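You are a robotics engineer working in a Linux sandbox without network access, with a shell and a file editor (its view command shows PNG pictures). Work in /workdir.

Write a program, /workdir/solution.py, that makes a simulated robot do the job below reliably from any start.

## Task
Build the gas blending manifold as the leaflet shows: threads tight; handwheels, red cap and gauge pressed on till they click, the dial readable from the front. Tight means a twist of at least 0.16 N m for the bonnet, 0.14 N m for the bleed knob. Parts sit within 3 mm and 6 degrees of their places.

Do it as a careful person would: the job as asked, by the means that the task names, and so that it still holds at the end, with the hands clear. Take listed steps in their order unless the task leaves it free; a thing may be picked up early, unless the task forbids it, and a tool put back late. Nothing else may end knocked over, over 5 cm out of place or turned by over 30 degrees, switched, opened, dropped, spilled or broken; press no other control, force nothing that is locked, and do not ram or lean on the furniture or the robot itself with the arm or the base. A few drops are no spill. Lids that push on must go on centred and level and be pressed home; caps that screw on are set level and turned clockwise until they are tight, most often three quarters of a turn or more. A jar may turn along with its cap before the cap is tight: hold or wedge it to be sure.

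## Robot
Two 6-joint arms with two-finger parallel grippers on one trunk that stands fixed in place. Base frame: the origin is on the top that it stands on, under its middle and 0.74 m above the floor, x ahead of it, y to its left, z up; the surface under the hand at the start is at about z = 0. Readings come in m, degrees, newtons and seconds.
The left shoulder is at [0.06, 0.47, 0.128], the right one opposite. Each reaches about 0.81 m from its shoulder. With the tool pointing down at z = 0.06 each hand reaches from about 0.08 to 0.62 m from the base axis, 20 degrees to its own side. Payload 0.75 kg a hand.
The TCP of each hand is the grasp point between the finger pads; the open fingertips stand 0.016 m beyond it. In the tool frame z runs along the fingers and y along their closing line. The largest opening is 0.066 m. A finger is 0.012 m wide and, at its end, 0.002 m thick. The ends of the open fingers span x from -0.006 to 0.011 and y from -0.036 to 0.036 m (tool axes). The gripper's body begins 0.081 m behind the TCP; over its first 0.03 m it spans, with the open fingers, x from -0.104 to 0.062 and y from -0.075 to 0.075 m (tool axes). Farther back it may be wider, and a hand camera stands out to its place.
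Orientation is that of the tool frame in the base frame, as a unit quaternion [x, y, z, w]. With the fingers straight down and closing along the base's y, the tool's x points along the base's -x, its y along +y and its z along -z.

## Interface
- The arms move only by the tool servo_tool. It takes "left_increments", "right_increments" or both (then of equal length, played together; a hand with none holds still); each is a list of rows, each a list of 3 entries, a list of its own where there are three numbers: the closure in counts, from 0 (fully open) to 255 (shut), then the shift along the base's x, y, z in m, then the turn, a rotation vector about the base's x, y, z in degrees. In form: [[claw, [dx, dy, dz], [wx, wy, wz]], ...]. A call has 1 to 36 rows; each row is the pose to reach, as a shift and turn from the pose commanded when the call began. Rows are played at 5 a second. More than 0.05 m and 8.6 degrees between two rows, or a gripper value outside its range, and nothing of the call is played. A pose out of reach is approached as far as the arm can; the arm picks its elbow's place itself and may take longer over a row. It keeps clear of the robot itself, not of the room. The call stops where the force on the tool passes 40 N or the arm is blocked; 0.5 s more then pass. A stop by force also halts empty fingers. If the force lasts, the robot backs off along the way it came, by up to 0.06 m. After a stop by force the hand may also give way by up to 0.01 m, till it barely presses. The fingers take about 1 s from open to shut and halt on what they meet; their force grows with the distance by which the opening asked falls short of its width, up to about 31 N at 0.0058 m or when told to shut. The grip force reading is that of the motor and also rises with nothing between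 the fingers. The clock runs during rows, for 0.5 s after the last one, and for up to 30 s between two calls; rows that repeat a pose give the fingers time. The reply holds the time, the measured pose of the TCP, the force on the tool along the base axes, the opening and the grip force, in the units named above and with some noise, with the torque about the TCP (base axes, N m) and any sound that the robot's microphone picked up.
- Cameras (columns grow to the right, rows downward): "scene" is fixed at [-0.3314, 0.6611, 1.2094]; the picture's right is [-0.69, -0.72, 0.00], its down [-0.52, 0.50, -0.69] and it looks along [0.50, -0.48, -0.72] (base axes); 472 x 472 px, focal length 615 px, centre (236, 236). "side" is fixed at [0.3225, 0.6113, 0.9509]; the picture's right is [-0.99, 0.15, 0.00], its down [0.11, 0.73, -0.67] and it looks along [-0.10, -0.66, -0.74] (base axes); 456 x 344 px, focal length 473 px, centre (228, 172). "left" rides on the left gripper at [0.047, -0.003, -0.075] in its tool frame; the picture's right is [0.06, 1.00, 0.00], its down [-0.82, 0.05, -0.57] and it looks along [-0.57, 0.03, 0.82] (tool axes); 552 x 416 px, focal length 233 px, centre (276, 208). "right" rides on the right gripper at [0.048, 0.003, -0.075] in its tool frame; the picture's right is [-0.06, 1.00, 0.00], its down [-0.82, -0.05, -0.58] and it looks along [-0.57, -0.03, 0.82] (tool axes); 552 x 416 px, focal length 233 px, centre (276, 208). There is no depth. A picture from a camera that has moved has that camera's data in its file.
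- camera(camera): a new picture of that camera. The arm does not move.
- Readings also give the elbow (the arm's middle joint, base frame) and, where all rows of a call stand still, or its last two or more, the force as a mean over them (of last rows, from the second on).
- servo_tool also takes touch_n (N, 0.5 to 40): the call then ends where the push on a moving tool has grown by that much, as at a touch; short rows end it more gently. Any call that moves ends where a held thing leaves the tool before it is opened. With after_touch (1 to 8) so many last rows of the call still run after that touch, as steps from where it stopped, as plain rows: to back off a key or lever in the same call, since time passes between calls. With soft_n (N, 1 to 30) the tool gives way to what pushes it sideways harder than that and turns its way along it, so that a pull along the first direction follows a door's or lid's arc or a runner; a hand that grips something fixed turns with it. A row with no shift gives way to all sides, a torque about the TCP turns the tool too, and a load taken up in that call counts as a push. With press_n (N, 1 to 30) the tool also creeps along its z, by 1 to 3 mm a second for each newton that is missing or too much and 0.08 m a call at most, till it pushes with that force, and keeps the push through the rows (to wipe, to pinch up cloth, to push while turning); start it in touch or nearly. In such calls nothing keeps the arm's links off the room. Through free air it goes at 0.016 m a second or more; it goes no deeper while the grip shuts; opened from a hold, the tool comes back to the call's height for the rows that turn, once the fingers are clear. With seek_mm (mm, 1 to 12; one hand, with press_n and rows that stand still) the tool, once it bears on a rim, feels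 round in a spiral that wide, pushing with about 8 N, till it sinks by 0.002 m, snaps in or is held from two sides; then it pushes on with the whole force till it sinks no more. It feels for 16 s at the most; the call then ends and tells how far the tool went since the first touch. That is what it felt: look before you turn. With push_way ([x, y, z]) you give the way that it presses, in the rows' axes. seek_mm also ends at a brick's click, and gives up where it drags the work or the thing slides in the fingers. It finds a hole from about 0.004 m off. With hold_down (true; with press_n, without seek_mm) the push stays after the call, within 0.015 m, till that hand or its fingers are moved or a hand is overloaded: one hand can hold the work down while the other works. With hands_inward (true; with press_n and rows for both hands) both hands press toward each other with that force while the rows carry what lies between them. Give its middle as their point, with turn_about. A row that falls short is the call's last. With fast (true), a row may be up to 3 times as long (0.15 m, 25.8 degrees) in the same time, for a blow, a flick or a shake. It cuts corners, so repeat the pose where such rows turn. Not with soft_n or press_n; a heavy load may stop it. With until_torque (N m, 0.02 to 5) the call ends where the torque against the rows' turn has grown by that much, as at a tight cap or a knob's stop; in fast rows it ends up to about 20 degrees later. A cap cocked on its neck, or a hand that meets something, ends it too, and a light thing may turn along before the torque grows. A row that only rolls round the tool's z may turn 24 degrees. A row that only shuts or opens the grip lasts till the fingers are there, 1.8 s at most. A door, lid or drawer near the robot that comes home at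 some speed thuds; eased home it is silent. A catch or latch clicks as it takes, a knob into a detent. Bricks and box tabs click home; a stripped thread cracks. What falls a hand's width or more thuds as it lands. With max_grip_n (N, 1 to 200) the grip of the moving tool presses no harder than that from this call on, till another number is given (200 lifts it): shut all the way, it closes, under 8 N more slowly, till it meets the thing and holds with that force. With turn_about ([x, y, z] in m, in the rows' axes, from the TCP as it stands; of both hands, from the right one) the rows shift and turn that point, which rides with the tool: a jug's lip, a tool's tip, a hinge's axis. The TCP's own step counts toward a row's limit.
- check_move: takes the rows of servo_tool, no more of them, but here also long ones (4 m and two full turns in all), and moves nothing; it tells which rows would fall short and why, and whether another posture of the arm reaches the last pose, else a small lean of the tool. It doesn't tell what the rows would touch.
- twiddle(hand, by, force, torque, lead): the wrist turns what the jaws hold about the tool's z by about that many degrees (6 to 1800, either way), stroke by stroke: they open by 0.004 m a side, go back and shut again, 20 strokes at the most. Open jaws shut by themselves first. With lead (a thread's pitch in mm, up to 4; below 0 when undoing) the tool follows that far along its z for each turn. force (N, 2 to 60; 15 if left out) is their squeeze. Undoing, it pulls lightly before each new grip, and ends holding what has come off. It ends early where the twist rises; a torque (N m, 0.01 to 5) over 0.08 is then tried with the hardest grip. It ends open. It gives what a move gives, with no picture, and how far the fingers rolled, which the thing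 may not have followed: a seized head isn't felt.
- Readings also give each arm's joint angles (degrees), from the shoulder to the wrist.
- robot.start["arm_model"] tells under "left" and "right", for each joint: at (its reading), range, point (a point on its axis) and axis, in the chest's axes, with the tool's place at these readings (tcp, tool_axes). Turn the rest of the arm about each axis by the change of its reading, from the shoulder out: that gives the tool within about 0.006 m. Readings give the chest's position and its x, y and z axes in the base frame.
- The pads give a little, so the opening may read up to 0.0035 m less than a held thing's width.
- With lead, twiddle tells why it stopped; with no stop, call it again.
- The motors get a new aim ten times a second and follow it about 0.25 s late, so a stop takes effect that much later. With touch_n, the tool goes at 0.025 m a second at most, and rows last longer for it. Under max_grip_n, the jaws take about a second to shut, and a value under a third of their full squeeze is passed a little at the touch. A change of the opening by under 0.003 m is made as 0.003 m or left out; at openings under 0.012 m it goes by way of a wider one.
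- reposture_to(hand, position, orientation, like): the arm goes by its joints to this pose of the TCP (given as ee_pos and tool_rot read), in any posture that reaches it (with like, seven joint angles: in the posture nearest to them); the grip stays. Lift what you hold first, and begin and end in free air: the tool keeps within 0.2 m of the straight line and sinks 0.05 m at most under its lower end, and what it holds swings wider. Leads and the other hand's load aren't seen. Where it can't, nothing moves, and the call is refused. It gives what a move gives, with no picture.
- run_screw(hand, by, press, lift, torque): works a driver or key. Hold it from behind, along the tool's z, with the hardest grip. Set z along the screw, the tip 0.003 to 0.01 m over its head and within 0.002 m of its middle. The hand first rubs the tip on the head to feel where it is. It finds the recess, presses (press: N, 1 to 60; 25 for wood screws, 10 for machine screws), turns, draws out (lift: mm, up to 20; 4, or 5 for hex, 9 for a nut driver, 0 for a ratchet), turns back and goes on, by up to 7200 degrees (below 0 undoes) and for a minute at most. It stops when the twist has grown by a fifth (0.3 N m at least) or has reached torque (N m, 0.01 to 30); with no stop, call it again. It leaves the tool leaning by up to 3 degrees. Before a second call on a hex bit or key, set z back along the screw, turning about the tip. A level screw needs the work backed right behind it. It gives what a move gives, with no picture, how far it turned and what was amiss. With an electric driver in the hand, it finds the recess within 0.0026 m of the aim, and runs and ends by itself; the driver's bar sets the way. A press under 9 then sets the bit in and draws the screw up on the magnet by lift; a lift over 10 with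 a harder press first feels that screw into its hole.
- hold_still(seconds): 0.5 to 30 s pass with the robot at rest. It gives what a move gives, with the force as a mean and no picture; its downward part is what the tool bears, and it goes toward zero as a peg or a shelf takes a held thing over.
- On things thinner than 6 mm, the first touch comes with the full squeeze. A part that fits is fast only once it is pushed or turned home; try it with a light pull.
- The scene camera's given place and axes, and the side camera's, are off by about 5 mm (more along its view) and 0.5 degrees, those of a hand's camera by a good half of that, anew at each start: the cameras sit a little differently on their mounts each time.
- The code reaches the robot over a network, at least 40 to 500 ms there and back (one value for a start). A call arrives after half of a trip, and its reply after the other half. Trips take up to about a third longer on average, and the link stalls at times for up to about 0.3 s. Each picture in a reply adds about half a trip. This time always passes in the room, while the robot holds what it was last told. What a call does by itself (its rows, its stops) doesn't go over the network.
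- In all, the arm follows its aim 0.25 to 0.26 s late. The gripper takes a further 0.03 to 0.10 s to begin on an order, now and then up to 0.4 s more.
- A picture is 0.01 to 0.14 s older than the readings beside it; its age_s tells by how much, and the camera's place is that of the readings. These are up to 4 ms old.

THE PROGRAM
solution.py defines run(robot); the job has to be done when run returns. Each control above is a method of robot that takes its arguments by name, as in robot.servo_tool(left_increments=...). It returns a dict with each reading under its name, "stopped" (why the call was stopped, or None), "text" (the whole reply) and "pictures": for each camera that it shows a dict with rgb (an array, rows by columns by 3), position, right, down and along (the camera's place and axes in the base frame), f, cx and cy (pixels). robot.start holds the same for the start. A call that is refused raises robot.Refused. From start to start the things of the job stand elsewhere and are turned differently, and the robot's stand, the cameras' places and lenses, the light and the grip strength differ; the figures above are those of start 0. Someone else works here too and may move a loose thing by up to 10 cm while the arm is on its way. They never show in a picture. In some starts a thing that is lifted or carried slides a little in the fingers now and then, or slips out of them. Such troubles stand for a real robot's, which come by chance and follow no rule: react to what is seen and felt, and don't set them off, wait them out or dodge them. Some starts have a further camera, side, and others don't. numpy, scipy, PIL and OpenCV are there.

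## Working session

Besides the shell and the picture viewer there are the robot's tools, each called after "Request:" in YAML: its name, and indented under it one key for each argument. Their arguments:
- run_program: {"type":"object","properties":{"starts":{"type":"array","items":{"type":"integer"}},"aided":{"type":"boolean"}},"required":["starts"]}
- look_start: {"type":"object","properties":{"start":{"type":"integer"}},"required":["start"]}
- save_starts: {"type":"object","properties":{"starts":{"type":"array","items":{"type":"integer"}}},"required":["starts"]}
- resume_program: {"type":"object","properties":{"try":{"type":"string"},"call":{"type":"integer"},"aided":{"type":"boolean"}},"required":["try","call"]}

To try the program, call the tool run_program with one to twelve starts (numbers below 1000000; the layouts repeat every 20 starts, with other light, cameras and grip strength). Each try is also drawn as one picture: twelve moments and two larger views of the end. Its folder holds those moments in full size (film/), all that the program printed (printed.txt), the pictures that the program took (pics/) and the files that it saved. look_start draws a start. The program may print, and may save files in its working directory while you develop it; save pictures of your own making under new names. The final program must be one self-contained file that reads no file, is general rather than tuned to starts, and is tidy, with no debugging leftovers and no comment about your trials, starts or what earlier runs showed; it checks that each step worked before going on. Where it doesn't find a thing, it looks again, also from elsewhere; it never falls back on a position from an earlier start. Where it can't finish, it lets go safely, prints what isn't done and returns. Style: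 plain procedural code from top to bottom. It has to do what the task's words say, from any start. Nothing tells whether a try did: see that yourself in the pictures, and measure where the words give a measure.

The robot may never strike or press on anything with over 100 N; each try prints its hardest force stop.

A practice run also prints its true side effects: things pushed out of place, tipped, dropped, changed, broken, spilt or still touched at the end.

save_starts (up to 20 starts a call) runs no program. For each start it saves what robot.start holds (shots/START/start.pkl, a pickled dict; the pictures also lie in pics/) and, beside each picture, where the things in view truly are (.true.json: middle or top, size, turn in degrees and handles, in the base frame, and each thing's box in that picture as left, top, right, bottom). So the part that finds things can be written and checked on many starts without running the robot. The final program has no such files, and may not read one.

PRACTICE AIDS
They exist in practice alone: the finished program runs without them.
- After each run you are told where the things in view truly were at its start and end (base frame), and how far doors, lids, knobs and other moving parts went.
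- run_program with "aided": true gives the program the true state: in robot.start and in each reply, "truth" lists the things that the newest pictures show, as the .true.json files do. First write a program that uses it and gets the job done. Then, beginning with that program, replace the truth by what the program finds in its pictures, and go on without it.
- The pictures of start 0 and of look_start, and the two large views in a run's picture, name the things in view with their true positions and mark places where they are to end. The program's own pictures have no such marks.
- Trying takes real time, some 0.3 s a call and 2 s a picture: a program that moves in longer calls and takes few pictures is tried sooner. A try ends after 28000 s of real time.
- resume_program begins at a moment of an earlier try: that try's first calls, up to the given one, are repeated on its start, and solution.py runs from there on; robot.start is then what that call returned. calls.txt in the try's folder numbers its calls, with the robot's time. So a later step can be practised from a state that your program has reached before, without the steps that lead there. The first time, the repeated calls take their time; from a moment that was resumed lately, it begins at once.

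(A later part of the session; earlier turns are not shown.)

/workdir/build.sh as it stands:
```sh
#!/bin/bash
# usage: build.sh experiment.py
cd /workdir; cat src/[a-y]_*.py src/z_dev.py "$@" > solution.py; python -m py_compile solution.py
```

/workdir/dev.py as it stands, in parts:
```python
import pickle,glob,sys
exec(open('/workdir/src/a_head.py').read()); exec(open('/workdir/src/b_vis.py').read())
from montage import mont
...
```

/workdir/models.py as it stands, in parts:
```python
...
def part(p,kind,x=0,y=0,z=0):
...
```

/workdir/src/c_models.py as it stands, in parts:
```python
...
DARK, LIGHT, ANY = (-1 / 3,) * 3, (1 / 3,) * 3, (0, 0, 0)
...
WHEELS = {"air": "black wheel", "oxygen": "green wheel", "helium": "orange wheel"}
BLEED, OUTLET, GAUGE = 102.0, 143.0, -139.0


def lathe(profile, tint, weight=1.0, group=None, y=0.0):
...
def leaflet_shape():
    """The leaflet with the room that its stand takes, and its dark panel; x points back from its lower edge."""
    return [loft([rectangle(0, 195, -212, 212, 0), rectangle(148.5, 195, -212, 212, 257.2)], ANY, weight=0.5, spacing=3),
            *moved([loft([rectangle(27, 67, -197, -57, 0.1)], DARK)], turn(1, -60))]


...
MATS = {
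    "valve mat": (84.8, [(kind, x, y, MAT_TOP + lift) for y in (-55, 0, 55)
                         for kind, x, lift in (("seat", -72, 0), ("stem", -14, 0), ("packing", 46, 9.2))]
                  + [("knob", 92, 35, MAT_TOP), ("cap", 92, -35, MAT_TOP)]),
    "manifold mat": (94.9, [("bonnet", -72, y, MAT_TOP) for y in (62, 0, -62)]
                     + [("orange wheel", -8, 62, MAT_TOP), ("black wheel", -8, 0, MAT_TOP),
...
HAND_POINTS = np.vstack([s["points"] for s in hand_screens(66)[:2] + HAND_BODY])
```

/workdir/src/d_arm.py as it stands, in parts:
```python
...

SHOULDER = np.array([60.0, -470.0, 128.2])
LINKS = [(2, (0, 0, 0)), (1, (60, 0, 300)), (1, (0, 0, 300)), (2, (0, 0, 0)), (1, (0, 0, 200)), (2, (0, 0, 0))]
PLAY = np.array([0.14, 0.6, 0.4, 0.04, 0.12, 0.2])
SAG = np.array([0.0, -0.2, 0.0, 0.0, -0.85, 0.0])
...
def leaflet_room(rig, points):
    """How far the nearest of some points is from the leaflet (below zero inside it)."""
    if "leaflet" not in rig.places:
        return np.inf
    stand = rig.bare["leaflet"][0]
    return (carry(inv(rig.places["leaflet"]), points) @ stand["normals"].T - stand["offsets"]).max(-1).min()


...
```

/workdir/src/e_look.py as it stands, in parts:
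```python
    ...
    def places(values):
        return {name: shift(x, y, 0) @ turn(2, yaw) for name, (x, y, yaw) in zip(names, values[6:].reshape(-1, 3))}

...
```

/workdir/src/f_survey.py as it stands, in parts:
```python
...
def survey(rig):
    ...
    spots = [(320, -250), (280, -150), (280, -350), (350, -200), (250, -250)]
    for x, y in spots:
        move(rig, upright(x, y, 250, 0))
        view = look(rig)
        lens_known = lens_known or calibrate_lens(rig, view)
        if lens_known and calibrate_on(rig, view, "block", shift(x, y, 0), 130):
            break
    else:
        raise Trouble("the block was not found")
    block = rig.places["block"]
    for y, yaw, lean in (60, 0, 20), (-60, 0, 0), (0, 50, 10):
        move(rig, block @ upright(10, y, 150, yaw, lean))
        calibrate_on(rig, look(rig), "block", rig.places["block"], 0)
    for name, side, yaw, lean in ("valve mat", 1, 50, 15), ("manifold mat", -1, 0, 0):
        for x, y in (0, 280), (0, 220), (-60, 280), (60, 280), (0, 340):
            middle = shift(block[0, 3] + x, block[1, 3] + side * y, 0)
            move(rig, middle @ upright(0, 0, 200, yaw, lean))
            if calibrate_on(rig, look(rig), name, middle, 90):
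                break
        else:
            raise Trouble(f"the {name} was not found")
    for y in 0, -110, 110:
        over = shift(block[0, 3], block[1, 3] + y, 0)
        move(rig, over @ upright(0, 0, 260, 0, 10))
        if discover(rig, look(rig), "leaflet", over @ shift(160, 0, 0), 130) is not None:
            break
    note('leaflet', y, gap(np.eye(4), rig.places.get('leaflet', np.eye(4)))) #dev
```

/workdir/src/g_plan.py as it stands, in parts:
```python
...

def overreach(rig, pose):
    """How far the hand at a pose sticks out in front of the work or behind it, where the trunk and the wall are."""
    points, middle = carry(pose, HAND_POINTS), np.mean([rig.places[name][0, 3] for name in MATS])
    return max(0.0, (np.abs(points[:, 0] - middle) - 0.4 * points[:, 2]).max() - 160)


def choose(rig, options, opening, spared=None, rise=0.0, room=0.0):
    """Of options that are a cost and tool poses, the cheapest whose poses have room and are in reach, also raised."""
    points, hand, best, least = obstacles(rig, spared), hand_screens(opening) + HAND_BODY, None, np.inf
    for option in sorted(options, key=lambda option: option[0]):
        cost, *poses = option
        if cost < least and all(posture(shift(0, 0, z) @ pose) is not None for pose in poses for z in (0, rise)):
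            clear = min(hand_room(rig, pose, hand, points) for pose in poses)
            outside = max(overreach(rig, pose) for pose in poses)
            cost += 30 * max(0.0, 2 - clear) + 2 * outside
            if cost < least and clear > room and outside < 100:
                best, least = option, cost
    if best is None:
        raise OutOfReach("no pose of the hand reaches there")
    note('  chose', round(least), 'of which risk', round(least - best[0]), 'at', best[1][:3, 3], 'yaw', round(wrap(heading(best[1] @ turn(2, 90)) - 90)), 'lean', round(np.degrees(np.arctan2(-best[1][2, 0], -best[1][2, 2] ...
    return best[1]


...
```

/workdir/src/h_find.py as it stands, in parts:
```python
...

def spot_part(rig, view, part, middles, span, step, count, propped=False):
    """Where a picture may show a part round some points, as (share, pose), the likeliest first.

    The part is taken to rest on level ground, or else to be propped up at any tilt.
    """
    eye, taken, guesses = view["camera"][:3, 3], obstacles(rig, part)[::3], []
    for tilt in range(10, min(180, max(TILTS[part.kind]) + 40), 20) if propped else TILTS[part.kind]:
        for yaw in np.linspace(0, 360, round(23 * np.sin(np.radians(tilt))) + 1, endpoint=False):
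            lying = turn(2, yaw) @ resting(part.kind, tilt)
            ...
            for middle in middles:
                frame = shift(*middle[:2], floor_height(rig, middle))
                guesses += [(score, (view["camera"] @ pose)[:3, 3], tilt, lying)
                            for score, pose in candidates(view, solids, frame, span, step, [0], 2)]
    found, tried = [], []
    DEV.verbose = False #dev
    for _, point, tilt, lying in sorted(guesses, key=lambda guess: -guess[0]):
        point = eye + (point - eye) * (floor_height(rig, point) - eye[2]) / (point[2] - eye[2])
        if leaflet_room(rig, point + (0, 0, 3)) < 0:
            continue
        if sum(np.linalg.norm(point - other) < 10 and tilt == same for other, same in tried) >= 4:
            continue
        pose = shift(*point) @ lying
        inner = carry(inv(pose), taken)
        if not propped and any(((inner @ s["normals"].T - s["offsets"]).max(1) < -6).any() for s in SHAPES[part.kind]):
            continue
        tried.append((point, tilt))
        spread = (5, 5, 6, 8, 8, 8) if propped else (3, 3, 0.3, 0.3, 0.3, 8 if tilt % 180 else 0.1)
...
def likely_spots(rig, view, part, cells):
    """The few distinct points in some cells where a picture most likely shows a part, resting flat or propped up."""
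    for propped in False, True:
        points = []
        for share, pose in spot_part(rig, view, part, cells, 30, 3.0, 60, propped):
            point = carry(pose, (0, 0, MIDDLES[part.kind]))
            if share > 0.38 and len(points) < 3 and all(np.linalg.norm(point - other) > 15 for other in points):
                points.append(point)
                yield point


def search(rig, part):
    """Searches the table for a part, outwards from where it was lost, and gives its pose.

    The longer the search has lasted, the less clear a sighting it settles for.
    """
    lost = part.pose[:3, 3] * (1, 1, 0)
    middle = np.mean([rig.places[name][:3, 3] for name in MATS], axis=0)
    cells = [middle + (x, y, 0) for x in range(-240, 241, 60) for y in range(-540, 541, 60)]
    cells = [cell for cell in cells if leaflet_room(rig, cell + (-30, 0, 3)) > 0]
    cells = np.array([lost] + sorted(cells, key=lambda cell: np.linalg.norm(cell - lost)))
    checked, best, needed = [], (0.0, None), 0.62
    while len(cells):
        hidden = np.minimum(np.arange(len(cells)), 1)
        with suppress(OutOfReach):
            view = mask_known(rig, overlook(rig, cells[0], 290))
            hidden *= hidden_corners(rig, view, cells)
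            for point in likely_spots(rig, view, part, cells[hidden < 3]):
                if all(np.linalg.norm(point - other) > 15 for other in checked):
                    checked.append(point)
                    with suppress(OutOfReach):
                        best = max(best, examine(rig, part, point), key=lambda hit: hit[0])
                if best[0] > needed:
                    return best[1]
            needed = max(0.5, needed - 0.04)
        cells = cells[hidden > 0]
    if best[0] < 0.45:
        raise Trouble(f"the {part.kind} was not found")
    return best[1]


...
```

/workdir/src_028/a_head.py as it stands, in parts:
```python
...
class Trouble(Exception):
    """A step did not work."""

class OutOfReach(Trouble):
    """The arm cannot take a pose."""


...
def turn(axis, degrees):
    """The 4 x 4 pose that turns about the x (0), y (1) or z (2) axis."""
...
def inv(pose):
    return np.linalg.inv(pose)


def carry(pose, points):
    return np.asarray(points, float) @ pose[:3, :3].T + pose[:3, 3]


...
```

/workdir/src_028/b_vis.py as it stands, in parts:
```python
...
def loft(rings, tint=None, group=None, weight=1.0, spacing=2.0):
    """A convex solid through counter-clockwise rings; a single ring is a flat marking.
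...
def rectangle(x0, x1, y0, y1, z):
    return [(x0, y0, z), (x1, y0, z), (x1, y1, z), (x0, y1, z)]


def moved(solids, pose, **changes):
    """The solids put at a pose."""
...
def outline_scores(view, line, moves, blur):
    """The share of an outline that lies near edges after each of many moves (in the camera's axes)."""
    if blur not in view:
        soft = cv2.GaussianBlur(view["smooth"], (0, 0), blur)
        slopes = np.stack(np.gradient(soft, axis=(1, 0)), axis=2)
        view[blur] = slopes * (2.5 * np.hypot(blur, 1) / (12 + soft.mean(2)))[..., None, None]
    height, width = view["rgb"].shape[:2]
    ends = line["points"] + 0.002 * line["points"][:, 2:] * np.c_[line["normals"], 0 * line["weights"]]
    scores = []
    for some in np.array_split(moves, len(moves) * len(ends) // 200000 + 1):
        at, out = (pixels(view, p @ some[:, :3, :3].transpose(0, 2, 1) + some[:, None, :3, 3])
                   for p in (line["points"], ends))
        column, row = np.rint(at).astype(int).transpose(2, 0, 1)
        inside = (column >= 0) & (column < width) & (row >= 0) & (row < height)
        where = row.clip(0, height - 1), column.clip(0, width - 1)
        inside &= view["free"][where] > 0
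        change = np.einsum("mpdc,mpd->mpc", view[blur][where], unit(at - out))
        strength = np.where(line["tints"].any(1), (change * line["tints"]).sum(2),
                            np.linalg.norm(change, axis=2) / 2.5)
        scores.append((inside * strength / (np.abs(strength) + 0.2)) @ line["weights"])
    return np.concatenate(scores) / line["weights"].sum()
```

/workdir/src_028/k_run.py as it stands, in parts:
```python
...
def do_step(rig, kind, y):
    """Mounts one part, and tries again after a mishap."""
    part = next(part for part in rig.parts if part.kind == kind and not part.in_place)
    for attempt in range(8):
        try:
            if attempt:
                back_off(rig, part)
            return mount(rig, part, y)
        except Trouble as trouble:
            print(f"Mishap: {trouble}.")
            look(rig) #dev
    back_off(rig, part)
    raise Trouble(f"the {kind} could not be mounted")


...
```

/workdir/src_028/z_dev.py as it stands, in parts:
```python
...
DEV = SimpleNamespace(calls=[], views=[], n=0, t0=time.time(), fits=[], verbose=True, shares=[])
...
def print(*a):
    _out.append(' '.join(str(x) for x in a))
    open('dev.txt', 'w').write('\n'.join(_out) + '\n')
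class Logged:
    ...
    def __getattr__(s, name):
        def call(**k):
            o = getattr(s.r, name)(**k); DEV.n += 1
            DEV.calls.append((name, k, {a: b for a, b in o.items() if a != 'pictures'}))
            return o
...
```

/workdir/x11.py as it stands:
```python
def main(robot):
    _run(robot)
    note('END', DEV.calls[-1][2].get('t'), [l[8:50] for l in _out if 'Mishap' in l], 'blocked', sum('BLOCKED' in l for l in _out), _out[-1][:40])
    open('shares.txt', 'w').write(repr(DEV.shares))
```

View /workdir/v/a.png

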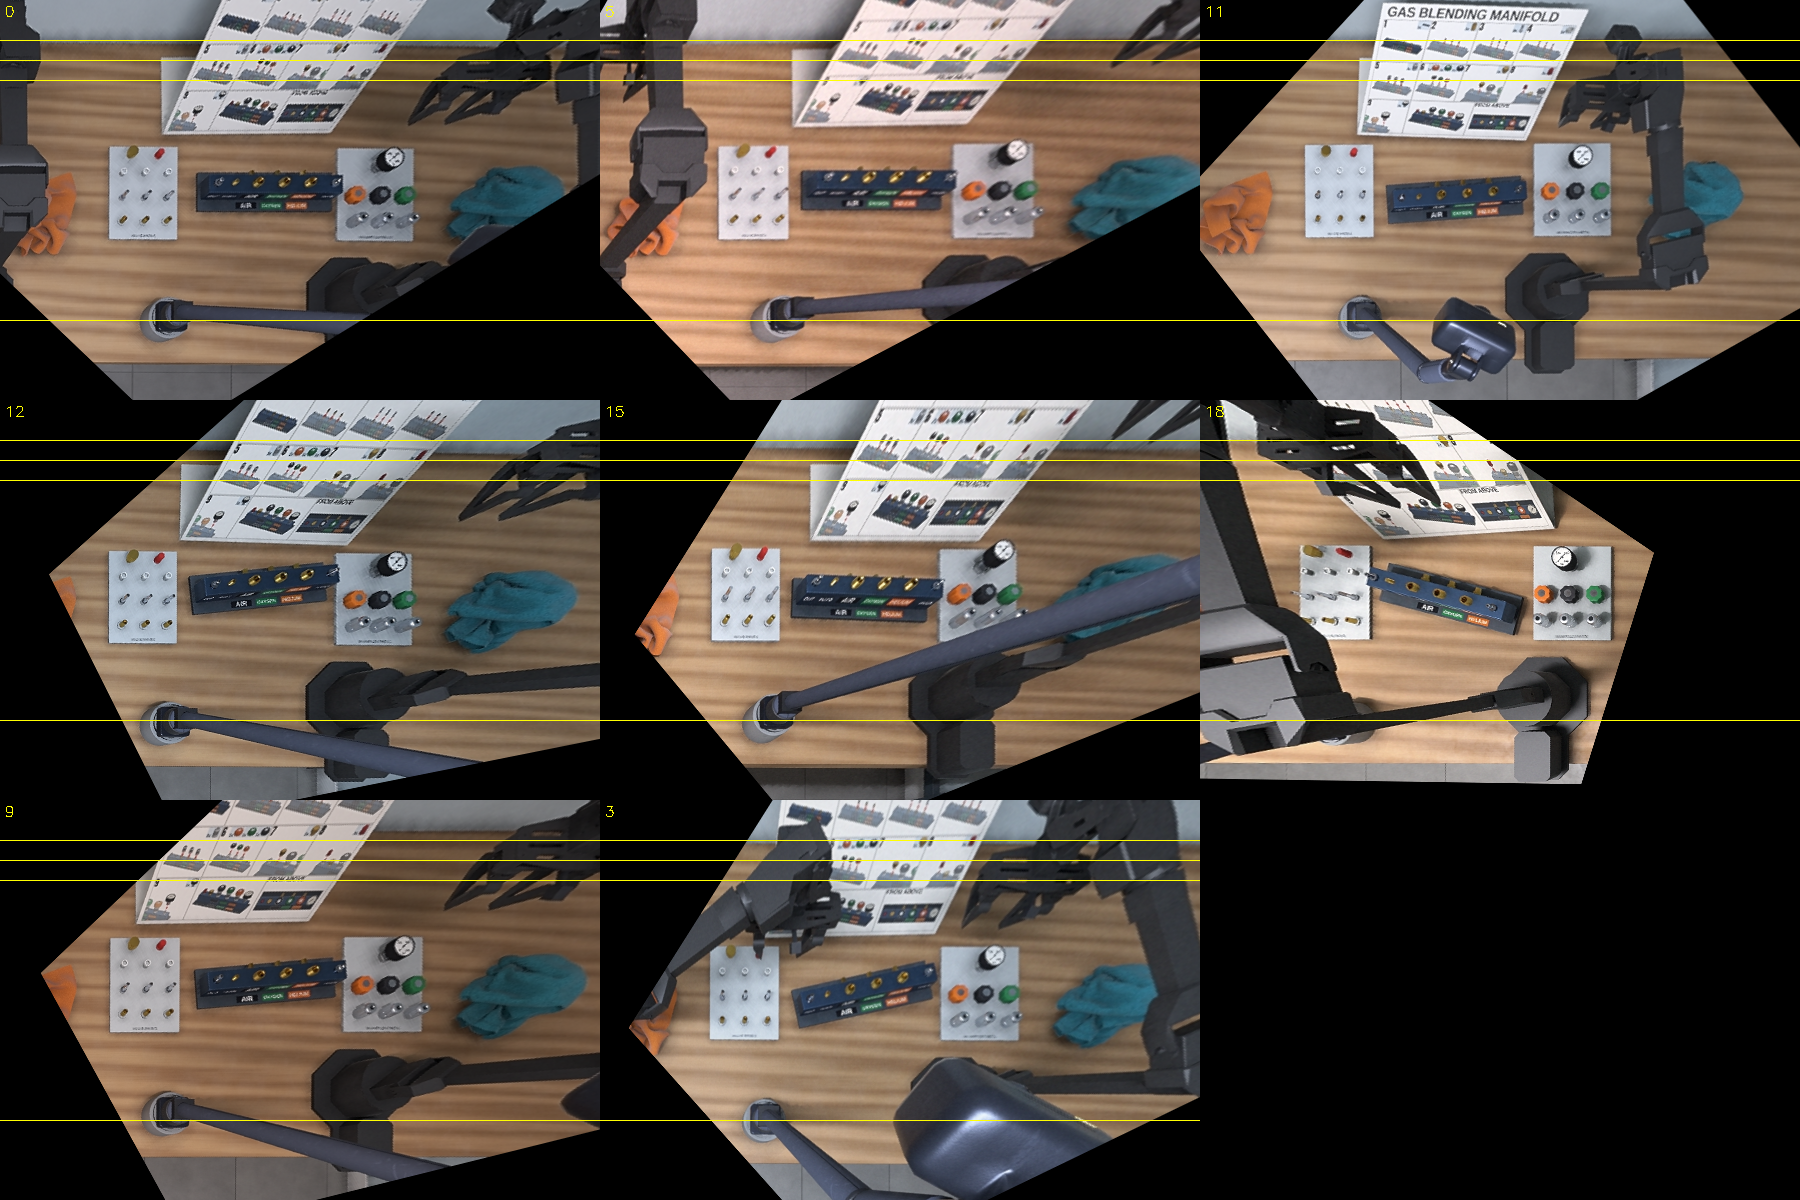

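```bash
cd /workdir && python - <<'E'
import re,glob,numpy as np
for d in sorted(glob.glob('runs/02[89]_*')):
    if d.endswith('029_start9'): continue
    L=open(d+'/dev.txt').read().split('\n');out=[]
    far=[]
    for i,l in enumerate(L):
        if 'spotted' in l:
            hits=eval(l.split('spotted ')[1]); 
            far.append((int(re.search(r' v(\d+)\]',l).group(1)),hits))
        if 'agreed' in l:
            a=eval(l.split('agreed ')[1])[0]
            if a[0]>0.5:
                v=int(re.search(r' v(\d+)\]',l).group(1)); p=np.array(max([h for w,hs in far if w==v for h in hs])[1][:2])
                c=[(w,h[0]) for w,hs in far if w<v-1 and w>=v-9 for h in hs if np.linalg.norm(np.array(h[1][:2])-p)<20]
                w=max(c)[0] if c else None
                out.append(f"{max([s for u,s in c if u==w] or [0]):.2f}>{a[0]:.2f}{a[1]}")
    print(d[5:],' '.join(out))
E
python - <<'E'
import os; os.chdir('/workdir')
def sub(f,a,b,n=1):
    s=open(f).read(); assert s.count(a)>=1,(f,a); assert n==0 or s.count(a)==n,(f,a,s.count(a)); open(f,'w').write(s.replace(a,b))
A,C,D,E_,F,G,H,I,J,K,Z=[f'src/{n}.py' for n in 'a_head c_models d_arm e_look f_survey g_plan h_find i_hand j_mount k_run z_dev'.split()]
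sub(A,'''class OutOfReach(Trouble):''','''class Missing(Trouble):
    """A thing has been searched for everywhere in vain."""


class OutOfReach(Trouble):''')
sub(F,'raise Trouble("the block was not found")','raise Missing("the block was not found")')
sub(F,'raise Trouble(f"the {name} was not found")','raise Missing(f"the {name} was not found")')
sub(H,'raise Trouble(f"the {part.kind} was not found")','raise Missing(f"the {part.kind} was not found")')
sub(K,'''        except Trouble as trouble:
            print(f"Mishap''','''        except Missing:
            raise
        except Trouble as trouble:
            print(f"Mishap''')
sub(D,'''    """How far the nearest of some points is from the leaflet (below zero inside it)."""
    if "leaflet" not in rig.places:
        return np.inf
    stand = rig.bare["leaflet"][0]
    return (carry(inv(rig.places["leaflet"]), points) @ stand["normals"].T - stand["offsets"]).max(-1).min()
''','''    """How far the nearest of some points is from the leaflet or the wall behind its stand (below zero inside)."""
    if "leaflet" not in rig.places:
        return np.inf
    place, stand = rig.places["leaflet"], rig.bare["leaflet"][0]
    return min((carry(inv(place), points) @ stand["normals"].T - stand["offsets"]).max(-1).min(),
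               place[0, 3] + STAND_DEPTH - points[..., 0].max())
''')
sub(C,'''    return [loft([rectangle(0, 195, -212, 212, 0), rectangle(148.5, 195, -212, 212, 257.2)], ANY, weight=0.5, spacing=3),
            *moved([loft([rectangle(27, 67, -197, -57, 0.1)], DARK)], turn(1, -60))]
''','''    rings = [rectangle(x, STAND_DEPTH, -212, 212, z) for x, z in ((0, 0), (148.5, 257.2))]
    panel = loft([rectangle(27, 67, -197, -57, 0.1)], DARK)
    return [loft(rings, ANY, weight=0.5, spacing=3)] + moved([panel], turn(1, -60))
''')
sub(C,'BLEED, OUTLET, GAUGE = 102.0, 143.0, -139.0\n','BLEED, OUTLET, GAUGE = 102.0, 143.0, -139.0\nSTAND_DEPTH = 195.0\n')
sub(D,'SHOULDER = np.array([60.0, -470.0, 128.2])\n','SHOULDER = np.array([60.0, -470.0, 128.2])\nBASE_RADIUS = 105.0\n')
sub(G,'''def overreach(rig, pose):
    """How far the hand at a pose sticks out in front of the work or behind it, where the trunk and the wall are."""
    points, middle = carry(pose, HAND_POINTS), np.mean([rig.places[name][0, 3] for name in MATS])
    return max(0.0, (np.abs(points[:, 0] - middle) - 0.4 * points[:, 2]).max() - 160)
''','''def overreach(pose):
    """How far the hand at a pose sticks out over the robot's own stand."""
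    points = carry(pose, HAND_POINTS)
    return max(0.0, SHOULDER[0] + BASE_RADIUS - (points[:, 0] + 0.4 * points[:, 2]).min())
''')
sub(G,'overreach(rig, pose) for','overreach(pose) for')
sub(H,'''        if leaflet_room(rig, point + (0, 0, 3)) < 0:
''','''        if not open_table(rig, point, 0):
''')
sub(H,'''def spot_part(rig''','''def open_table(rig, point, margin):
    """Whether a point of the table is near neither the arm's base nor, by more than a margin, under the leaflet."""
    return (np.linalg.norm((point - SHOULDER)[:2]) > BASE_RADIUS + 20
            and leaflet_room(rig, point + (-margin, 0, 3)) > 0)


def spot_part(rig''')
sub(H,'''range(-240, 241, 60) for y in range(-540, 541, 60)]
    cells = [cell for cell in cells if leaflet_room(rig, cell + (-30, 0, 3)) > 0]
''','''range(-180, 301, 60) for y in range(-480, 481, 60)]
    cells = [cell for cell in cells if open_table(rig, cell, 30)]
''')
sub(B:='src/b_vis.py','''    return np.concatenate(scores) / line["weights"].sum()''','''    return np.concatenate(scores) / (line["weights"].sum() + 1e-9)''')
sub(Z,"            o = getattr(s.r, name)(**k); DEV.n += 1\n","            if time.time() - DEV.t0 > 4200: raise RuntimeError('dev time cap')\n            o = getattr(s.r, name)(**k); DEV.n += 1\n")
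E
./build.sh x11.py
```

```text
028_start10 0.59>0.75 0.76>0.81 0.59>0.63P 0.89>0.90
028_start12 0.52>0.65P 0.53>0.60 0.96>0.90
028_start8 0.66>0.63P 0.81>0.73 0.74>0.66P 0.85>0.75 0.86>0.91
028_start9 0.72>0.86 0.62>0.72 0.69>0.51 0.54>0.54 0.64>0.65P 0.72>0.63P 0.56>0.78P
029_start12 0.78>0.84 0.46>0.70 0.77>0.82 0.80>0.82 0.71>0.87 0.62>0.70 0.58>0.69 0.76>0.82 0.77>0.82 0.68>0.76P 0.92>0.93 0.91>0.93 0.92>0.94
029_start15 0.64>0.58 0.79>0.69 0.76>0.79 0.77>0.79 0.69>0.62 0.92>0.82 0.78>0.81 0.73>0.87 0.60>0.68 0.75>0.79 0.94>0.90
029_start3 0.50>0.63P 0.89>0.83 0.53>0.67P 0.81>0.77 0.68>0.51P 0.84>0.76 0.81>0.76 0.81>0.62 0.92>0.84 0.92>0.84 0.92>0.82 0.89>0.78 0.92>0.83 0.89>0.93 0.83>0.82 0.83>0.95
```

```bash
cd /workdir && sed -i 's/if share > 0.38 and len(points) < 3 and all(np.linalg.norm(point - other) > 15 for other in points):/new = all(np.linalg.norm(point - other) > 15 for other in points)\n            if new and share > 0.42 + 0.06 * propped and len(points) < 3:/' src/h_find.py && ./build.sh x11.py && cp -r src src_030
```

```text
(no output)
```

Request:
run_program:
  starts: [20,21,22,23,24,25]

```text
start 20: the program ran to its end; ended at 1157 s after 703 calls; force stops 0; side effects: none; picture: runs/030_start20/film.png
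truly, at the start (base frame, m): manifold block middle [0.324, -0.256, 0.033], turned -90.0 degrees; valve seat middle [0.248, 0.1, 0.017], turned -90.0 degrees; valve stem middle [0.306, 0.1, 0.024], turned -90.0 degrees; valve seat middle [0.248, 0.045, 0.017], turned -90.0 degrees; valve stem middle [0.306, 0.045, 0.024], turned -90.0 degrees; valve seat middle [0.248, -0.01, 0.017], turned -90.0 degrees; valve stem middle [0.306, -0.01, 0.024], turned -90.0 degrees; stem packing middle [0.366, -0.01, 0.02], turned -90.0 degrees; bonnet middle [0.248, -0.473, 0.025], turned -90.0 degrees; black handwheel middle [0.312, -0.535, 0.018], turned -90.0 degrees; bonnet middle [0.248, -0.535, 0.025], turned -90.0 degrees; green handwheel middle [0.312, -0.597, 0.018], turned -90.0 degrees; bonnet middle [0.248, -0.597, 0.025], turned -90.0 degrees; orange handwheel middle [0.312, -0.473, 0.018], turned -90.0 degrees; bleed knob middle [0.412, 0.08, 0.019], turned -90.0 degrees; red outlet cap middle [0.412, 0.01, 0.017], turned -90.0 degrees
truly, at the end (base frame, m): manifold block middle [0.323, -0.256, 0.033], turned -90.0 degrees; valve seat middle [0.323, -0.334, 0.058], turned -131.0 degrees; valve stem middle [0.323, -0.334, 0.08], turned -127.0 degrees; valve stem middle [0.323, -0.271, 0.08], turned -125.0 degrees; valve stem middle [0.322, -0.208, 0.08], turned -124.0 degrees; bonnet middle [0.322, -0.208, 0.064], turned 52.0 degrees; black handwheel middle [0.322, -0.208, 0.093], turned -90.0 degrees; bonnet middle [0.323, -0.271, 0.064], turned 52.0 degrees; green handwheel middle [0.323, -0.271, 0.093], turned -90.0 degrees; bonnet middle [0.324, -0.334, 0.064], turned 51.0 degrees; orange handwheel middle [0.323, -0.334, 0.093], turned -90.0 degrees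; bleed knob middle [0.322, -0.154, 0.058], turned 170.0 degrees; red outlet cap middle [0.322, -0.113, 0.062], turned -131.0 degrees; line gauge middle [0.324, -0.395, 0.074], turned -90.0 degrees; manifold leaflet middle [0.567, -0.211, 0.133], turned -89.0 degrees; orange towel middle [0.247, 0.31, 0.019], its own corners [[0.218, 0.262, 0.003], [0.162, 0.346, 0.003], [0.197, 0.359, 0.04], [0.371, 0.226, 0.003]], 36% lying open
[703 v152] END 1157.1 [] blocked 0 The manifold is built. real time 2435

start 21: the program ran to its end; ended at 1292 s after 721 calls; force stops 0; side effects: none; picture: runs/030_start21/film.png
truly, at the start (base frame, m): manifold block middle [0.302, -0.249, 0.033], turned -86.0 degrees; valve seat middle [0.248, 0.1, 0.017], turned -90.0 degrees; valve stem middle [0.306, 0.1, 0.024], turned -90.0 degrees; stem packing middle [0.366, 0.1, 0.02], turned -90.0 degrees; valve seat middle [0.248, 0.045, 0.017], turned -90.0 degrees; valve stem middle [0.306, 0.045, 0.024], turned -90.0 degrees; stem packing middle [0.366, 0.045, 0.02], turned -90.0 degrees; valve seat middle [0.248, -0.01, 0.017], turned -90.0 degrees; valve stem middle [0.306, -0.01, 0.024], turned -90.0 degrees; stem packing middle [0.366, -0.01, 0.02], turned -90.0 degrees; bonnet middle [0.248, -0.473, 0.025], turned -90.0 degrees; black handwheel middle [0.312, -0.535, 0.018], turned -90.0 degrees; bonnet middle [0.248, -0.535, 0.025], turned -90.0 degrees; green handwheel middle [0.312, -0.597, 0.018], turned -90.0 degrees; bonnet middle [0.248, -0.597, 0.025], turned -90.0 degrees; orange handwheel middle [0.312, -0.473, 0.018], turned -90.0 degrees
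truly, at the end (base frame, m): manifold block middle [0.302, -0.249, 0.033], turned -86.0 degrees; bonnet middle [0.298, -0.202, 0.064], turned 57.0 degrees; black handwheel middle [0.298, -0.202, 0.093], turned -86.0 degrees; bonnet middle [0.303, -0.264, 0.064], turned 57.0 degrees; green handwheel middle [0.303, -0.264, 0.093], turned -84.0 degrees; bonnet middle [0.308, -0.327, 0.064], turned 55.0 degrees; orange handwheel middle [0.307, -0.327, 0.093], turned -86.0 degrees; bleed knob middle [0.294, -0.148, 0.058], turned -159.0 degrees; red outlet cap middle [0.291, -0.107, 0.062], turned -127.0 degrees; line gauge middle [0.312, -0.388, 0.074], turned -85.0 degrees; orange towel middle [0.248, 0.31, 0.019], its own corners [[0.218, 0.262, 0.003], [0.162, 0.346, 0.003], [0.197, 0.359, 0.04], [0.371, 0.225, 0.003]], 36% lying open; manifold leaflet middle [0.58, -0.303, 0.133], turned -91.0 degrees; manifold parts board middle [0.319, -0.535, 0.008], turned -90.0 degrees; valve parts board middle [0.319, 0.043, 0.01], turned -90.0 degrees
[721 v153] END 1291.8 [] blocked 0 The manifold is built. real time 2698

start 22: the program did not end by itself; ended at 944 s after 491 calls; force stops 0; side effects: none; picture: runs/030_start22/film.png
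truly, at the start (base frame, m): manifold block middle [0.294, -0.24, 0.033], turned -94.0 degrees; valve seat middle [0.248, 0.1, 0.017], turned -90.0 degrees; valve stem middle [0.306, 0.1, 0.024], turned -90.0 degrees; stem packing middle [0.366, 0.1, 0.02], turned -90.0 degrees; valve seat middle [0.248, 0.045, 0.017], turned -90.0 degrees; valve stem middle [0.306, 0.045, 0.024], turned -90.0 degrees; stem packing middle [0.366, 0.045, 0.02], turned -90.0 degrees; valve seat middle [0.248, -0.01, 0.017], turned -90.0 degrees; valve stem middle [0.306, -0.01, 0.024], turned -90.0 degrees; stem packing middle [0.366, -0.01, 0.02], turned -90.0 degrees; bonnet middle [0.248, -0.473, 0.025], turned -90.0 degrees; black handwheel middle [0.312, -0.535, 0.018], turned -90.0 degrees; bonnet middle [0.248, -0.535, 0.025], turned -90.0 degrees; green handwheel middle [0.312, -0.597, 0.018], turned -90.0 degrees; bonnet middle [0.248, -0.597, 0.025], turned -90.0 degrees; orange handwheel middle [0.312, -0.473, 0.018], turned -90.0 degrees
truly, at the end (base frame, m): manifold block middle [0.294, -0.24, 0.033], turned -94.0 degrees; valve seat middle [0.289, -0.317, 0.058], turned -136.0 degrees; valve stem middle [0.288, -0.317, 0.08], turned -130.0 degrees; stem packing middle [0.289, -0.317, 0.073], turned -125.0 degrees; valve seat middle [0.293, -0.255, 0.058], turned -133.0 degrees; valve stem middle [0.293, -0.254, 0.08], turned -128.0 degrees; valve seat middle [0.297, -0.192, 0.058], turned -133.0 degrees; valve stem middle [0.298, -0.192, 0.08], turned -127.0 degrees; bonnet middle [0.298, -0.192, 0.064], turned 49.0 degrees; black handwheel middle [0.298, -0.192, 0.093], turned -94.0 degrees; bonnet middle [0.293, -0.255, 0.064], turned 43.0 degrees; green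 handwheel middle [0.312, -0.597, 0.018], turned -90.0 degrees; bonnet middle [0.289, -0.318, 0.064], turned 45.0 degrees; orange handwheel middle [0.312, -0.473, 0.018], turned -90.0 degrees; bleed knob middle [0.411, 0.078, 0.019], turned -90.0 degrees; red outlet cap middle [0.412, 0.008, 0.017], turned -90.0 degrees

start 23: the program ran to its end; ended at 2079 s after 832 calls; force stops 0; side effects: none; picture: runs/030_start23/film.png
truly, at the start (base frame, m): manifold block middle [0.316, -0.244, 0.033], turned -77.0 degrees; valve seat middle [0.248, 0.1, 0.017], turned -90.0 degrees; valve stem middle [0.306, 0.1, 0.024], turned -90.0 degrees; stem packing middle [0.366, 0.1, 0.02], turned -90.0 degrees; valve seat middle [0.248, 0.045, 0.017], turned -90.0 degrees; valve stem middle [0.306, 0.045, 0.024], turned -90.0 degrees; stem packing middle [0.366, 0.045, 0.02], turned -90.0 degrees; valve seat middle [0.248, -0.01, 0.017], turned -90.0 degrees; valve stem middle [0.306, -0.01, 0.024], turned -90.0 degrees; stem packing middle [0.366, -0.01, 0.02], turned -90.0 degrees; bonnet middle [0.248, -0.473, 0.025], turned -90.0 degrees; black handwheel middle [0.312, -0.535, 0.018], turned -90.0 degrees; bonnet middle [0.248, -0.535, 0.025], turned -90.0 degrees; green handwheel middle [0.312, -0.597, 0.018], turned -90.0 degrees; bonnet middle [0.248, -0.597, 0.025], turned -90.0 degrees; orange handwheel middle [0.312, -0.473, 0.018], turned -90.0 degrees
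truly, at the end (base frame, m): manifold block middle [0.316, -0.244, 0.033], turned -77.0 degrees; valve seat middle [0.333, -0.32, 0.058], turned -119.0 degrees; valve stem middle [0.333, -0.32, 0.08], turned -113.0 degrees; stem packing middle [0.334, -0.32, 0.073], turned -107.0 degrees; valve seat middle [0.319, -0.259, 0.058], turned -117.0 degrees; valve stem middle [0.319, -0.259, 0.08], turned -112.0 degrees; stem packing middle [0.32, -0.259, 0.073], turned -106.0 degrees; valve seat middle [0.306, -0.197, 0.058], turned -116.0 degrees; valve stem middle [0.306, -0.197, 0.08], turned -110.0 degrees; bonnet middle [0.306, -0.197, 0.064], turned 66.0 degrees; black handwheel middle [0.306, -0.197, 0.093], turned -77.0 degrees; bonnet middle [0.319, -0.259, 0.064], turned 66.0 degrees; green handwheel middle [0.319, -0.259, 0.093], turned -78.0 degrees; bonnet middle [0.333, -0.32, 0.064], turned 66.0 degrees; orange handwheel middle [0.333, -0.32, 0.093], turned -77.0 degrees; bleed knob middle [0.294, -0.145, 0.058], turned -148.0 degrees
- DEV.t0 > 4200: raise RuntimeError('dev time cap')
                                    ^^^^^^^^^^^^^^^^^^^^^^^^^^^^^^^^^^
RuntimeError: dev time cap
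 real time 4206

start 24: the program ran to its end; ended at 1265 s after 722 calls; force stops 0; side effects: none; picture: runs/030_start24/film.png
truly, at the start (base frame, m): manifold block middle [0.342, -0.249, 0.033], turned -89.0 degrees; valve seat middle [0.248, 0.1, 0.017], turned -90.0 degrees; valve stem middle [0.306, 0.1, 0.024], turned -90.0 degrees; valve seat middle [0.248, 0.045, 0.017], turned -90.0 degrees; valve stem middle [0.306, 0.045, 0.024], turned -90.0 degrees; valve seat middle [0.248, -0.01, 0.017], turned -90.0 degrees; valve stem middle [0.306, -0.01, 0.024], turned -90.0 degrees; bonnet middle [0.248, -0.473, 0.025], turned -90.0 degrees; black handwheel middle [0.312, -0.535, 0.018], turned -90.0 degrees; bonnet middle [0.248, -0.535, 0.025], turned -90.0 degrees; green handwheel middle [0.312, -0.597, 0.018], turned -90.0 degrees; bonnet middle [0.248, -0.597, 0.025], turned -90.0 degrees; orange handwheel middle [0.312, -0.473, 0.018], turned -90.0 degrees; bleed knob middle [0.412, 0.08, 0.019], turned -90.0 degrees; red outlet cap middle [0.412, 0.01, 0.017], turned -90.0 degrees; line gauge middle [0.386, -0.535, 0.03], turned -90.0 degrees
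truly, at the end (base frame, m): manifold block middle [0.342, -0.25, 0.033], turned -89.0 degrees; bonnet middle [0.341, -0.202, 0.064], turned 53.0 degrees; black handwheel middle [0.342, -0.202, 0.093], turned -89.0 degrees; bonnet middle [0.342, -0.265, 0.064], turned 50.0 degrees; green handwheel middle [0.342, -0.265, 0.093], turned -88.0 degrees; bonnet middle [0.343, -0.328, 0.064], turned 56.0 degrees; orange handwheel middle [0.344, -0.327, 0.093], turned -89.0 degrees; bleed knob middle [0.34, -0.148, 0.058], turned -156.0 degrees; red outlet cap middle [0.339, -0.107, 0.062], turned -128.0 degrees; line gauge middle [0.345, -0.389, 0.074], turned -89.0 degrees; orange towel middle [0.248, 0.31, 0.019], its own corners [[0.218, 0.262, 0.003], [0.162, 0.346, 0.003], [0.197, 0.359, 0.04], [0.371, 0.225, 0.003]], 36% lying open; manifold leaflet middle [0.571, -0.176, 0.133], turned -87.0 degrees; manifold parts board middle [0.32, -0.535, 0.008], turned -90.0 degrees; valve parts board middle [0.32, 0.044, 0.01], turned -90.0 degrees
[722 v152] END 1265.3 [] blocked 3 The manifold is built. real time 2599

start 25: the program ran to its end; ended at 1180 s after 722 calls; force stops 0; side effects: none; picture: runs/030_start25/film.png
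truly, at the start (base frame, m): manifold block middle [0.323, -0.24, 0.033], turned -90.0 degrees; valve seat middle [0.248, 0.1, 0.017], turned -90.0 degrees; valve stem middle [0.306, 0.1, 0.024], turned -90.0 degrees; stem packing middle [0.366, 0.1, 0.02], turned -90.0 degrees; valve seat middle [0.248, 0.045, 0.017], turned -90.0 degrees; valve stem middle [0.306, 0.045, 0.024], turned -90.0 degrees; stem packing middle [0.366, 0.045, 0.02], turned -90.0 degrees; valve seat middle [0.248, -0.01, 0.017], turned -90.0 degrees; valve stem middle [0.306, -0.01, 0.024], turned -90.0 degrees; stem packing middle [0.366, -0.01, 0.02], turned -90.0 degrees; bonnet middle [0.248, -0.473, 0.025], turned -90.0 degrees; black handwheel middle [0.312, -0.535, 0.018], turned -90.0 degrees; bonnet middle [0.248, -0.535, 0.025], turned -90.0 degrees; green handwheel middle [0.312, -0.597, 0.018], turned -90.0 degrees; bonnet middle [0.248, -0.597, 0.025], turned -90.0 degrees; orange handwheel middle [0.312, -0.473, 0.018], turned -90.0 degrees
truly, at the end (base frame, m): manifold block middle [0.323, -0.24, 0.033], turned -90.0 degrees; valve stem middle [0.323, -0.318, 0.08], turned -127.0 degrees; valve seat middle [0.323, -0.255, 0.058], turned -131.0 degrees; valve stem middle [0.323, -0.255, 0.08], turned -124.0 degrees; valve seat middle [0.324, -0.192, 0.058], turned -129.0 degrees; valve stem middle [0.323, -0.192, 0.08], turned -129.0 degrees; bonnet middle [0.323, -0.192, 0.064], turned 50.0 degrees; black handwheel middle [0.323, -0.192, 0.093], turned -97.0 degrees; bonnet middle [0.323, -0.255, 0.064], turned 53.0 degrees; green handwheel middle [0.323, -0.255, 0.093], turned -91.0 degrees; bonnet middle [0.323, -0.318, 0.064], turned 50.0 degrees; orange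 handwheel middle [0.323, -0.318, 0.093], turned -90.0 degrees; bleed knob middle [0.324, -0.138, 0.058], turned -162.0 degrees; red outlet cap middle [0.324, -0.097, 0.062], turned -131.0 degrees; line gauge middle [0.322, -0.379, 0.074], turned -91.0 degrees; orange towel middle [0.248, 0.31, 0.019], its own corners [[0.218, 0.262, 0.003], [0.162, 0.346, 0.003], [0.197, 0.359, 0.04], [0.371, 0.225, 0.003]], 36% lying open
[722 v153] END 1180.0 [] blocked 0 The manifold is built. real time 2528
```

```bash
cd /workdir; ls runs/030_start22 | head -40; tail -5 runs/030_start22/printed.txt; tail -3 runs/030_start22/calls.txt | cut -c1-300; tail -12 runs/030_start22/dev.txt | cut -c1-200; free -m; dmesg 2>/dev/null | tail -3; echo; grep "Mishap\|=====\|agreed\|closed\|NOT" runs/030_start23/dev.txt | cut -c1-140 | tail -50
```

```text
calls.txt
cp_blackwheel48.pkl
cp_bonnet-15.pkl
cp_bonnet-78.pkl
cp_bonnet48.pkl
cp_packing-15.pkl
cp_packing-78.pkl
cp_packing48.pkl
cp_seat-15.pkl
cp_seat-78.pkl
cp_seat48.pkl
cp_stem-15.pkl
cp_stem-78.pkl
cp_stem48.pkl
cp_survey.pkl
dev.txt
film
film.png
log.pkl
pics
printed.txt
solution.py
489 941.8 s servo_tool
490 943.8 s servo_tool
491 944.2 s camera
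[481 v118]   down [ 0.35 -0.33 84.35] [1.3, 1.5, 6.6] [0.21 0.13] 
[482 v118]   down [ 0.31  0.56 83.85] [0.2, 0.1, 13.9] [0.2  0.02] 
[482 v118] PASSED black wheel 0 [ 0.31  0.56 83.85]
[483 v119]   fit black wheel 0.68/86 [-0.19 -0.    0.2   0.    0.4  -0.  ] 
[484 v119]   push 8 [ 0.15  0.08 -0.16 -0.06  0.05  0.05] [1.7, 1.72, 12.25] 38.6 
[485 v119]   push 12 [ 0.05 -0.02 -0.16  0.05 -0.06  0.05] [2.64, 3.63, 14.78] 38.6 
[486 v119]   push 16 [-0.75 -0.72 -0.26  0.4  -0.07 -0.06] [2.81, 3.5, 16.24] 38.6 
[487 v119]   push 20 [-0.95 -0.82 -0.36  0.51  0.04 -0.06] [0.85, 1.03, 18.93] 38.6 
[488 v119]   push 24 [-1.25 -1.52 -1.06  0.18  0.27 -0.3 ] [0.69, -0.02, 19.82] 38.6 heard: snap
[491 v120] sight block 0.87/713 [-0.02 -0.01  0.01 -0.18 -0.1   0.02]
[491 v120]   fit black wheel 0.64/93 [-0.37 -0.15  0.84  0.67  0.04  0.  ] 
checkpoint blackwheel48 call 491
               total        used        free      shared  buff/cache   available
Mem:            3984         374        3536          13         306        3609
Swap:              0           0           0

[14 v6] ===== seat 48.0 t 27.4
[22] t=41.5 closed pos [250.58 -11.83  36.46] F [-0.38, -1.49, 0.35] M [0.06, 0.07, -0.02] w 11.1 26.7 
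[42 v14] ===== seat -15.0 t 61.8
[51] t=75.3 closed pos [249.73  43.34  36.06] F [-0.44, -0.6, 0.11] M [-0.26, 0.0, 0.05] w 11.1 26.8 
[68 v22] ===== seat -78.0 t 94.0
[77] t=107.4 closed pos [251.06  99.29  35.76] F [0.3, 1.62, 0.42] M [-0.23, 0.01, 0.04] w 11.1 27.3 
[95 v30] ===== stem 48.0 t 128.0
[104] t=141.8 closed pos [308.3  -11.64  39.71] F [-1.83, -2.51, 0.14] M [-0.05, 0.03, -0.02] w 7.6 27.2 
[118 v38] ===== stem -15.0 t 157.1
[126] t=167.9 closed pos [308.27  42.77  40.31] F [0.73, 0.88, 0.07] M [-0.04, 0.11, -0.05] w 7.8 26.7 
[140 v46] ===== stem -78.0 t 184.0
[148] t=195.7 closed pos [308.02  98.04  40.5 ] F [-2.89, -6.93, 0.1] M [0.22, -0.03, 0.0] w 7.8 27.0 
[163 v54] ===== packing 48.0 t 213.3
[172] t=225.8 closed pos [367.61 -11.26  30.48] F [-1.81, -2.27, 0.09] M [0.11, -0.16, 0.03] w 13.8 26.7 
[191 v62] ===== packing -15.0 t 244.6
[201] t=257.3 closed pos [367.88  43.04  30.68] F [0.78, 0.73, 0.38] M [-0.04, 0.03, 0.02] w 13.8 26.9 
[222 v70] ===== packing -78.0 t 278.4
[231] t=291.4 closed pos [368.01  97.7   30.84] F [1.4, 2.64, 0.44] M [-0.05, 0.04, -0.01] w 13.8 27.3 
[249 v78] ===== bonnet 48.0 t 311.4
[259] t=324.5 closed pos [ 254.7  -473.04   41.77] F [0.68, 0.55, -0.18] M [-0.12, 0.25, 0.03] w 25.1 27.2 
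[307 v86] ===== bonnet -15.0 t 430.4
[317] t=447.2 closed pos [ 255.49 -534.53   42.39] F [3.25, -1.49, -0.75] M [0.15, 0.2, -0.03] w 25.1 27.0 
[364 v94] ===== bonnet -78.0 t 558.4
[373] t=576.0 closed pos [ 253.79 -596.66   42.3 ] F [0.78, -0.4, -0.4] M [0.08, -0.08, -0.04] w 25.1 27.2 
[420 v102] ===== black wheel 48.0 t 685.2
[429] t=701.4 closed pos [ 322.71 -534.28   31.05] F [3.15, -0.61, -0.52] M [0.05, -0.01, -0.09] w 38.9 27.4 
[453 v110] ===== green wheel -15.0 t 726.0
[461] t=738.9 closed pos [ 322.69 -596.33   29.8 ] F [-0.09, 0.31, -0.16] M [-0.06, 0.06, 0.04] w 38.9 26.7 
[486 v118] ===== orange wheel -78.0 t 764.7
[494] t=775.6 closed pos [ 323.4  -472.17   30.52] F [3.88, 0.2, -0.3] M [0.03, 0.21, -0.04] w 38.9 27.3 
[519 v126] ===== knob 102.0 t 800.4
[527] t=812.1 closed pos [414.26  80.32  37.03] F [-2.81, -4.5, -0.29] M [0.04, 0.01, 0.0] w 23.5 27.2 
[654 v136] ===== cap 143.0 t 1088.2
[663] t=1104.1 closed pos [415.02  10.42  34.59] F [-2.05, -2.43, 0.53] M [-0.03, -0.08, -0.02] w 13.0 26.5 
Mishap: the cap does not click.
Mishap: a move was refused (row 1 steps farther than a row can; nothing moved).
Mishap: a move was refused (row 1 steps farther than a row can; nothing moved).
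Mishap: the cap slipped out of the fingers.
[702 v151]   agreed [(0.48, '', 0, -121, 57), (0.44, 'P', 8, 35, 59), (0.43, 'P', 5, -125, 59), (0.43, 'P', 5, -146, 58), (0.38, 'P', 11, 54
[715 v157]   agreed [(0.48, '', 0, 98, 57), (0.48, '', 0, 158, 57), (0.42, 'P', 6, 73, 59), (0.42, 'P', 6, -173, 58), (0.42, 'P', 45, 153, 6
[726 v162]   agreed [(0.32, 'P', 71, -160, 21), (0.3, '', 0, -50, 21), (0.3, 'P', 6, -57, 19), (0.29, '', 0, 23, 21), (0.29, 'P', 68, -169, 
[754 v174]   agreed [(0.51, '', 93, -54, 8), (0.5, '', 93, -55, 8), (0.5, '', 93, -56, 8), (0.5, '', 93, -56, 8), (0.45, 'P', 96, -52, 8), (
[756 v175] NOT LOCATED valve mat 0.00/0
Mishap: the cap lies where the hand cannot get at it.
[769 v181]   agreed [(0.5, '', 93, -54, 8), (0.49, '', 93, -51, 8), (0.49, '', 93, -55, 8), (0.47, '', 93, -50, 8), (0.44, 'P', 46, -175, 13
[773 v183]   agreed [(0.48, '', 93, -134, 8), (0.48, '', 93, -133, 8), (0.45, '', 93, -126, 8), (0.45, '', 93, -127, 8), (0.43, '', 93, -143
[794 v192]   agreed [(0.45, 'P', 4, 153, 59), (0.43, 'P', 8, 83, 60), (0.41, 'P', 30, -109, 60), (0.41, 'P', 7, -166, 59), (0.4, 'P', 28, -1
[820 v204]   agreed [(0.4, '', 0, -171, 21), (0.4, '', 0, 179, 21), (0.4, '', 93, -165, 19), (0.39, '', 93, -173, 19), (0.35, 'P', 9, 132, 2
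[828 v207]   agreed [(0.22, 'P', 93, -166, 21), (0.21, '', 93, -73, 19), (0.2, '', 93, -71, 19), (0.19, 'P', 70, 7, 22), (0.19, 'P', 90, 100
```

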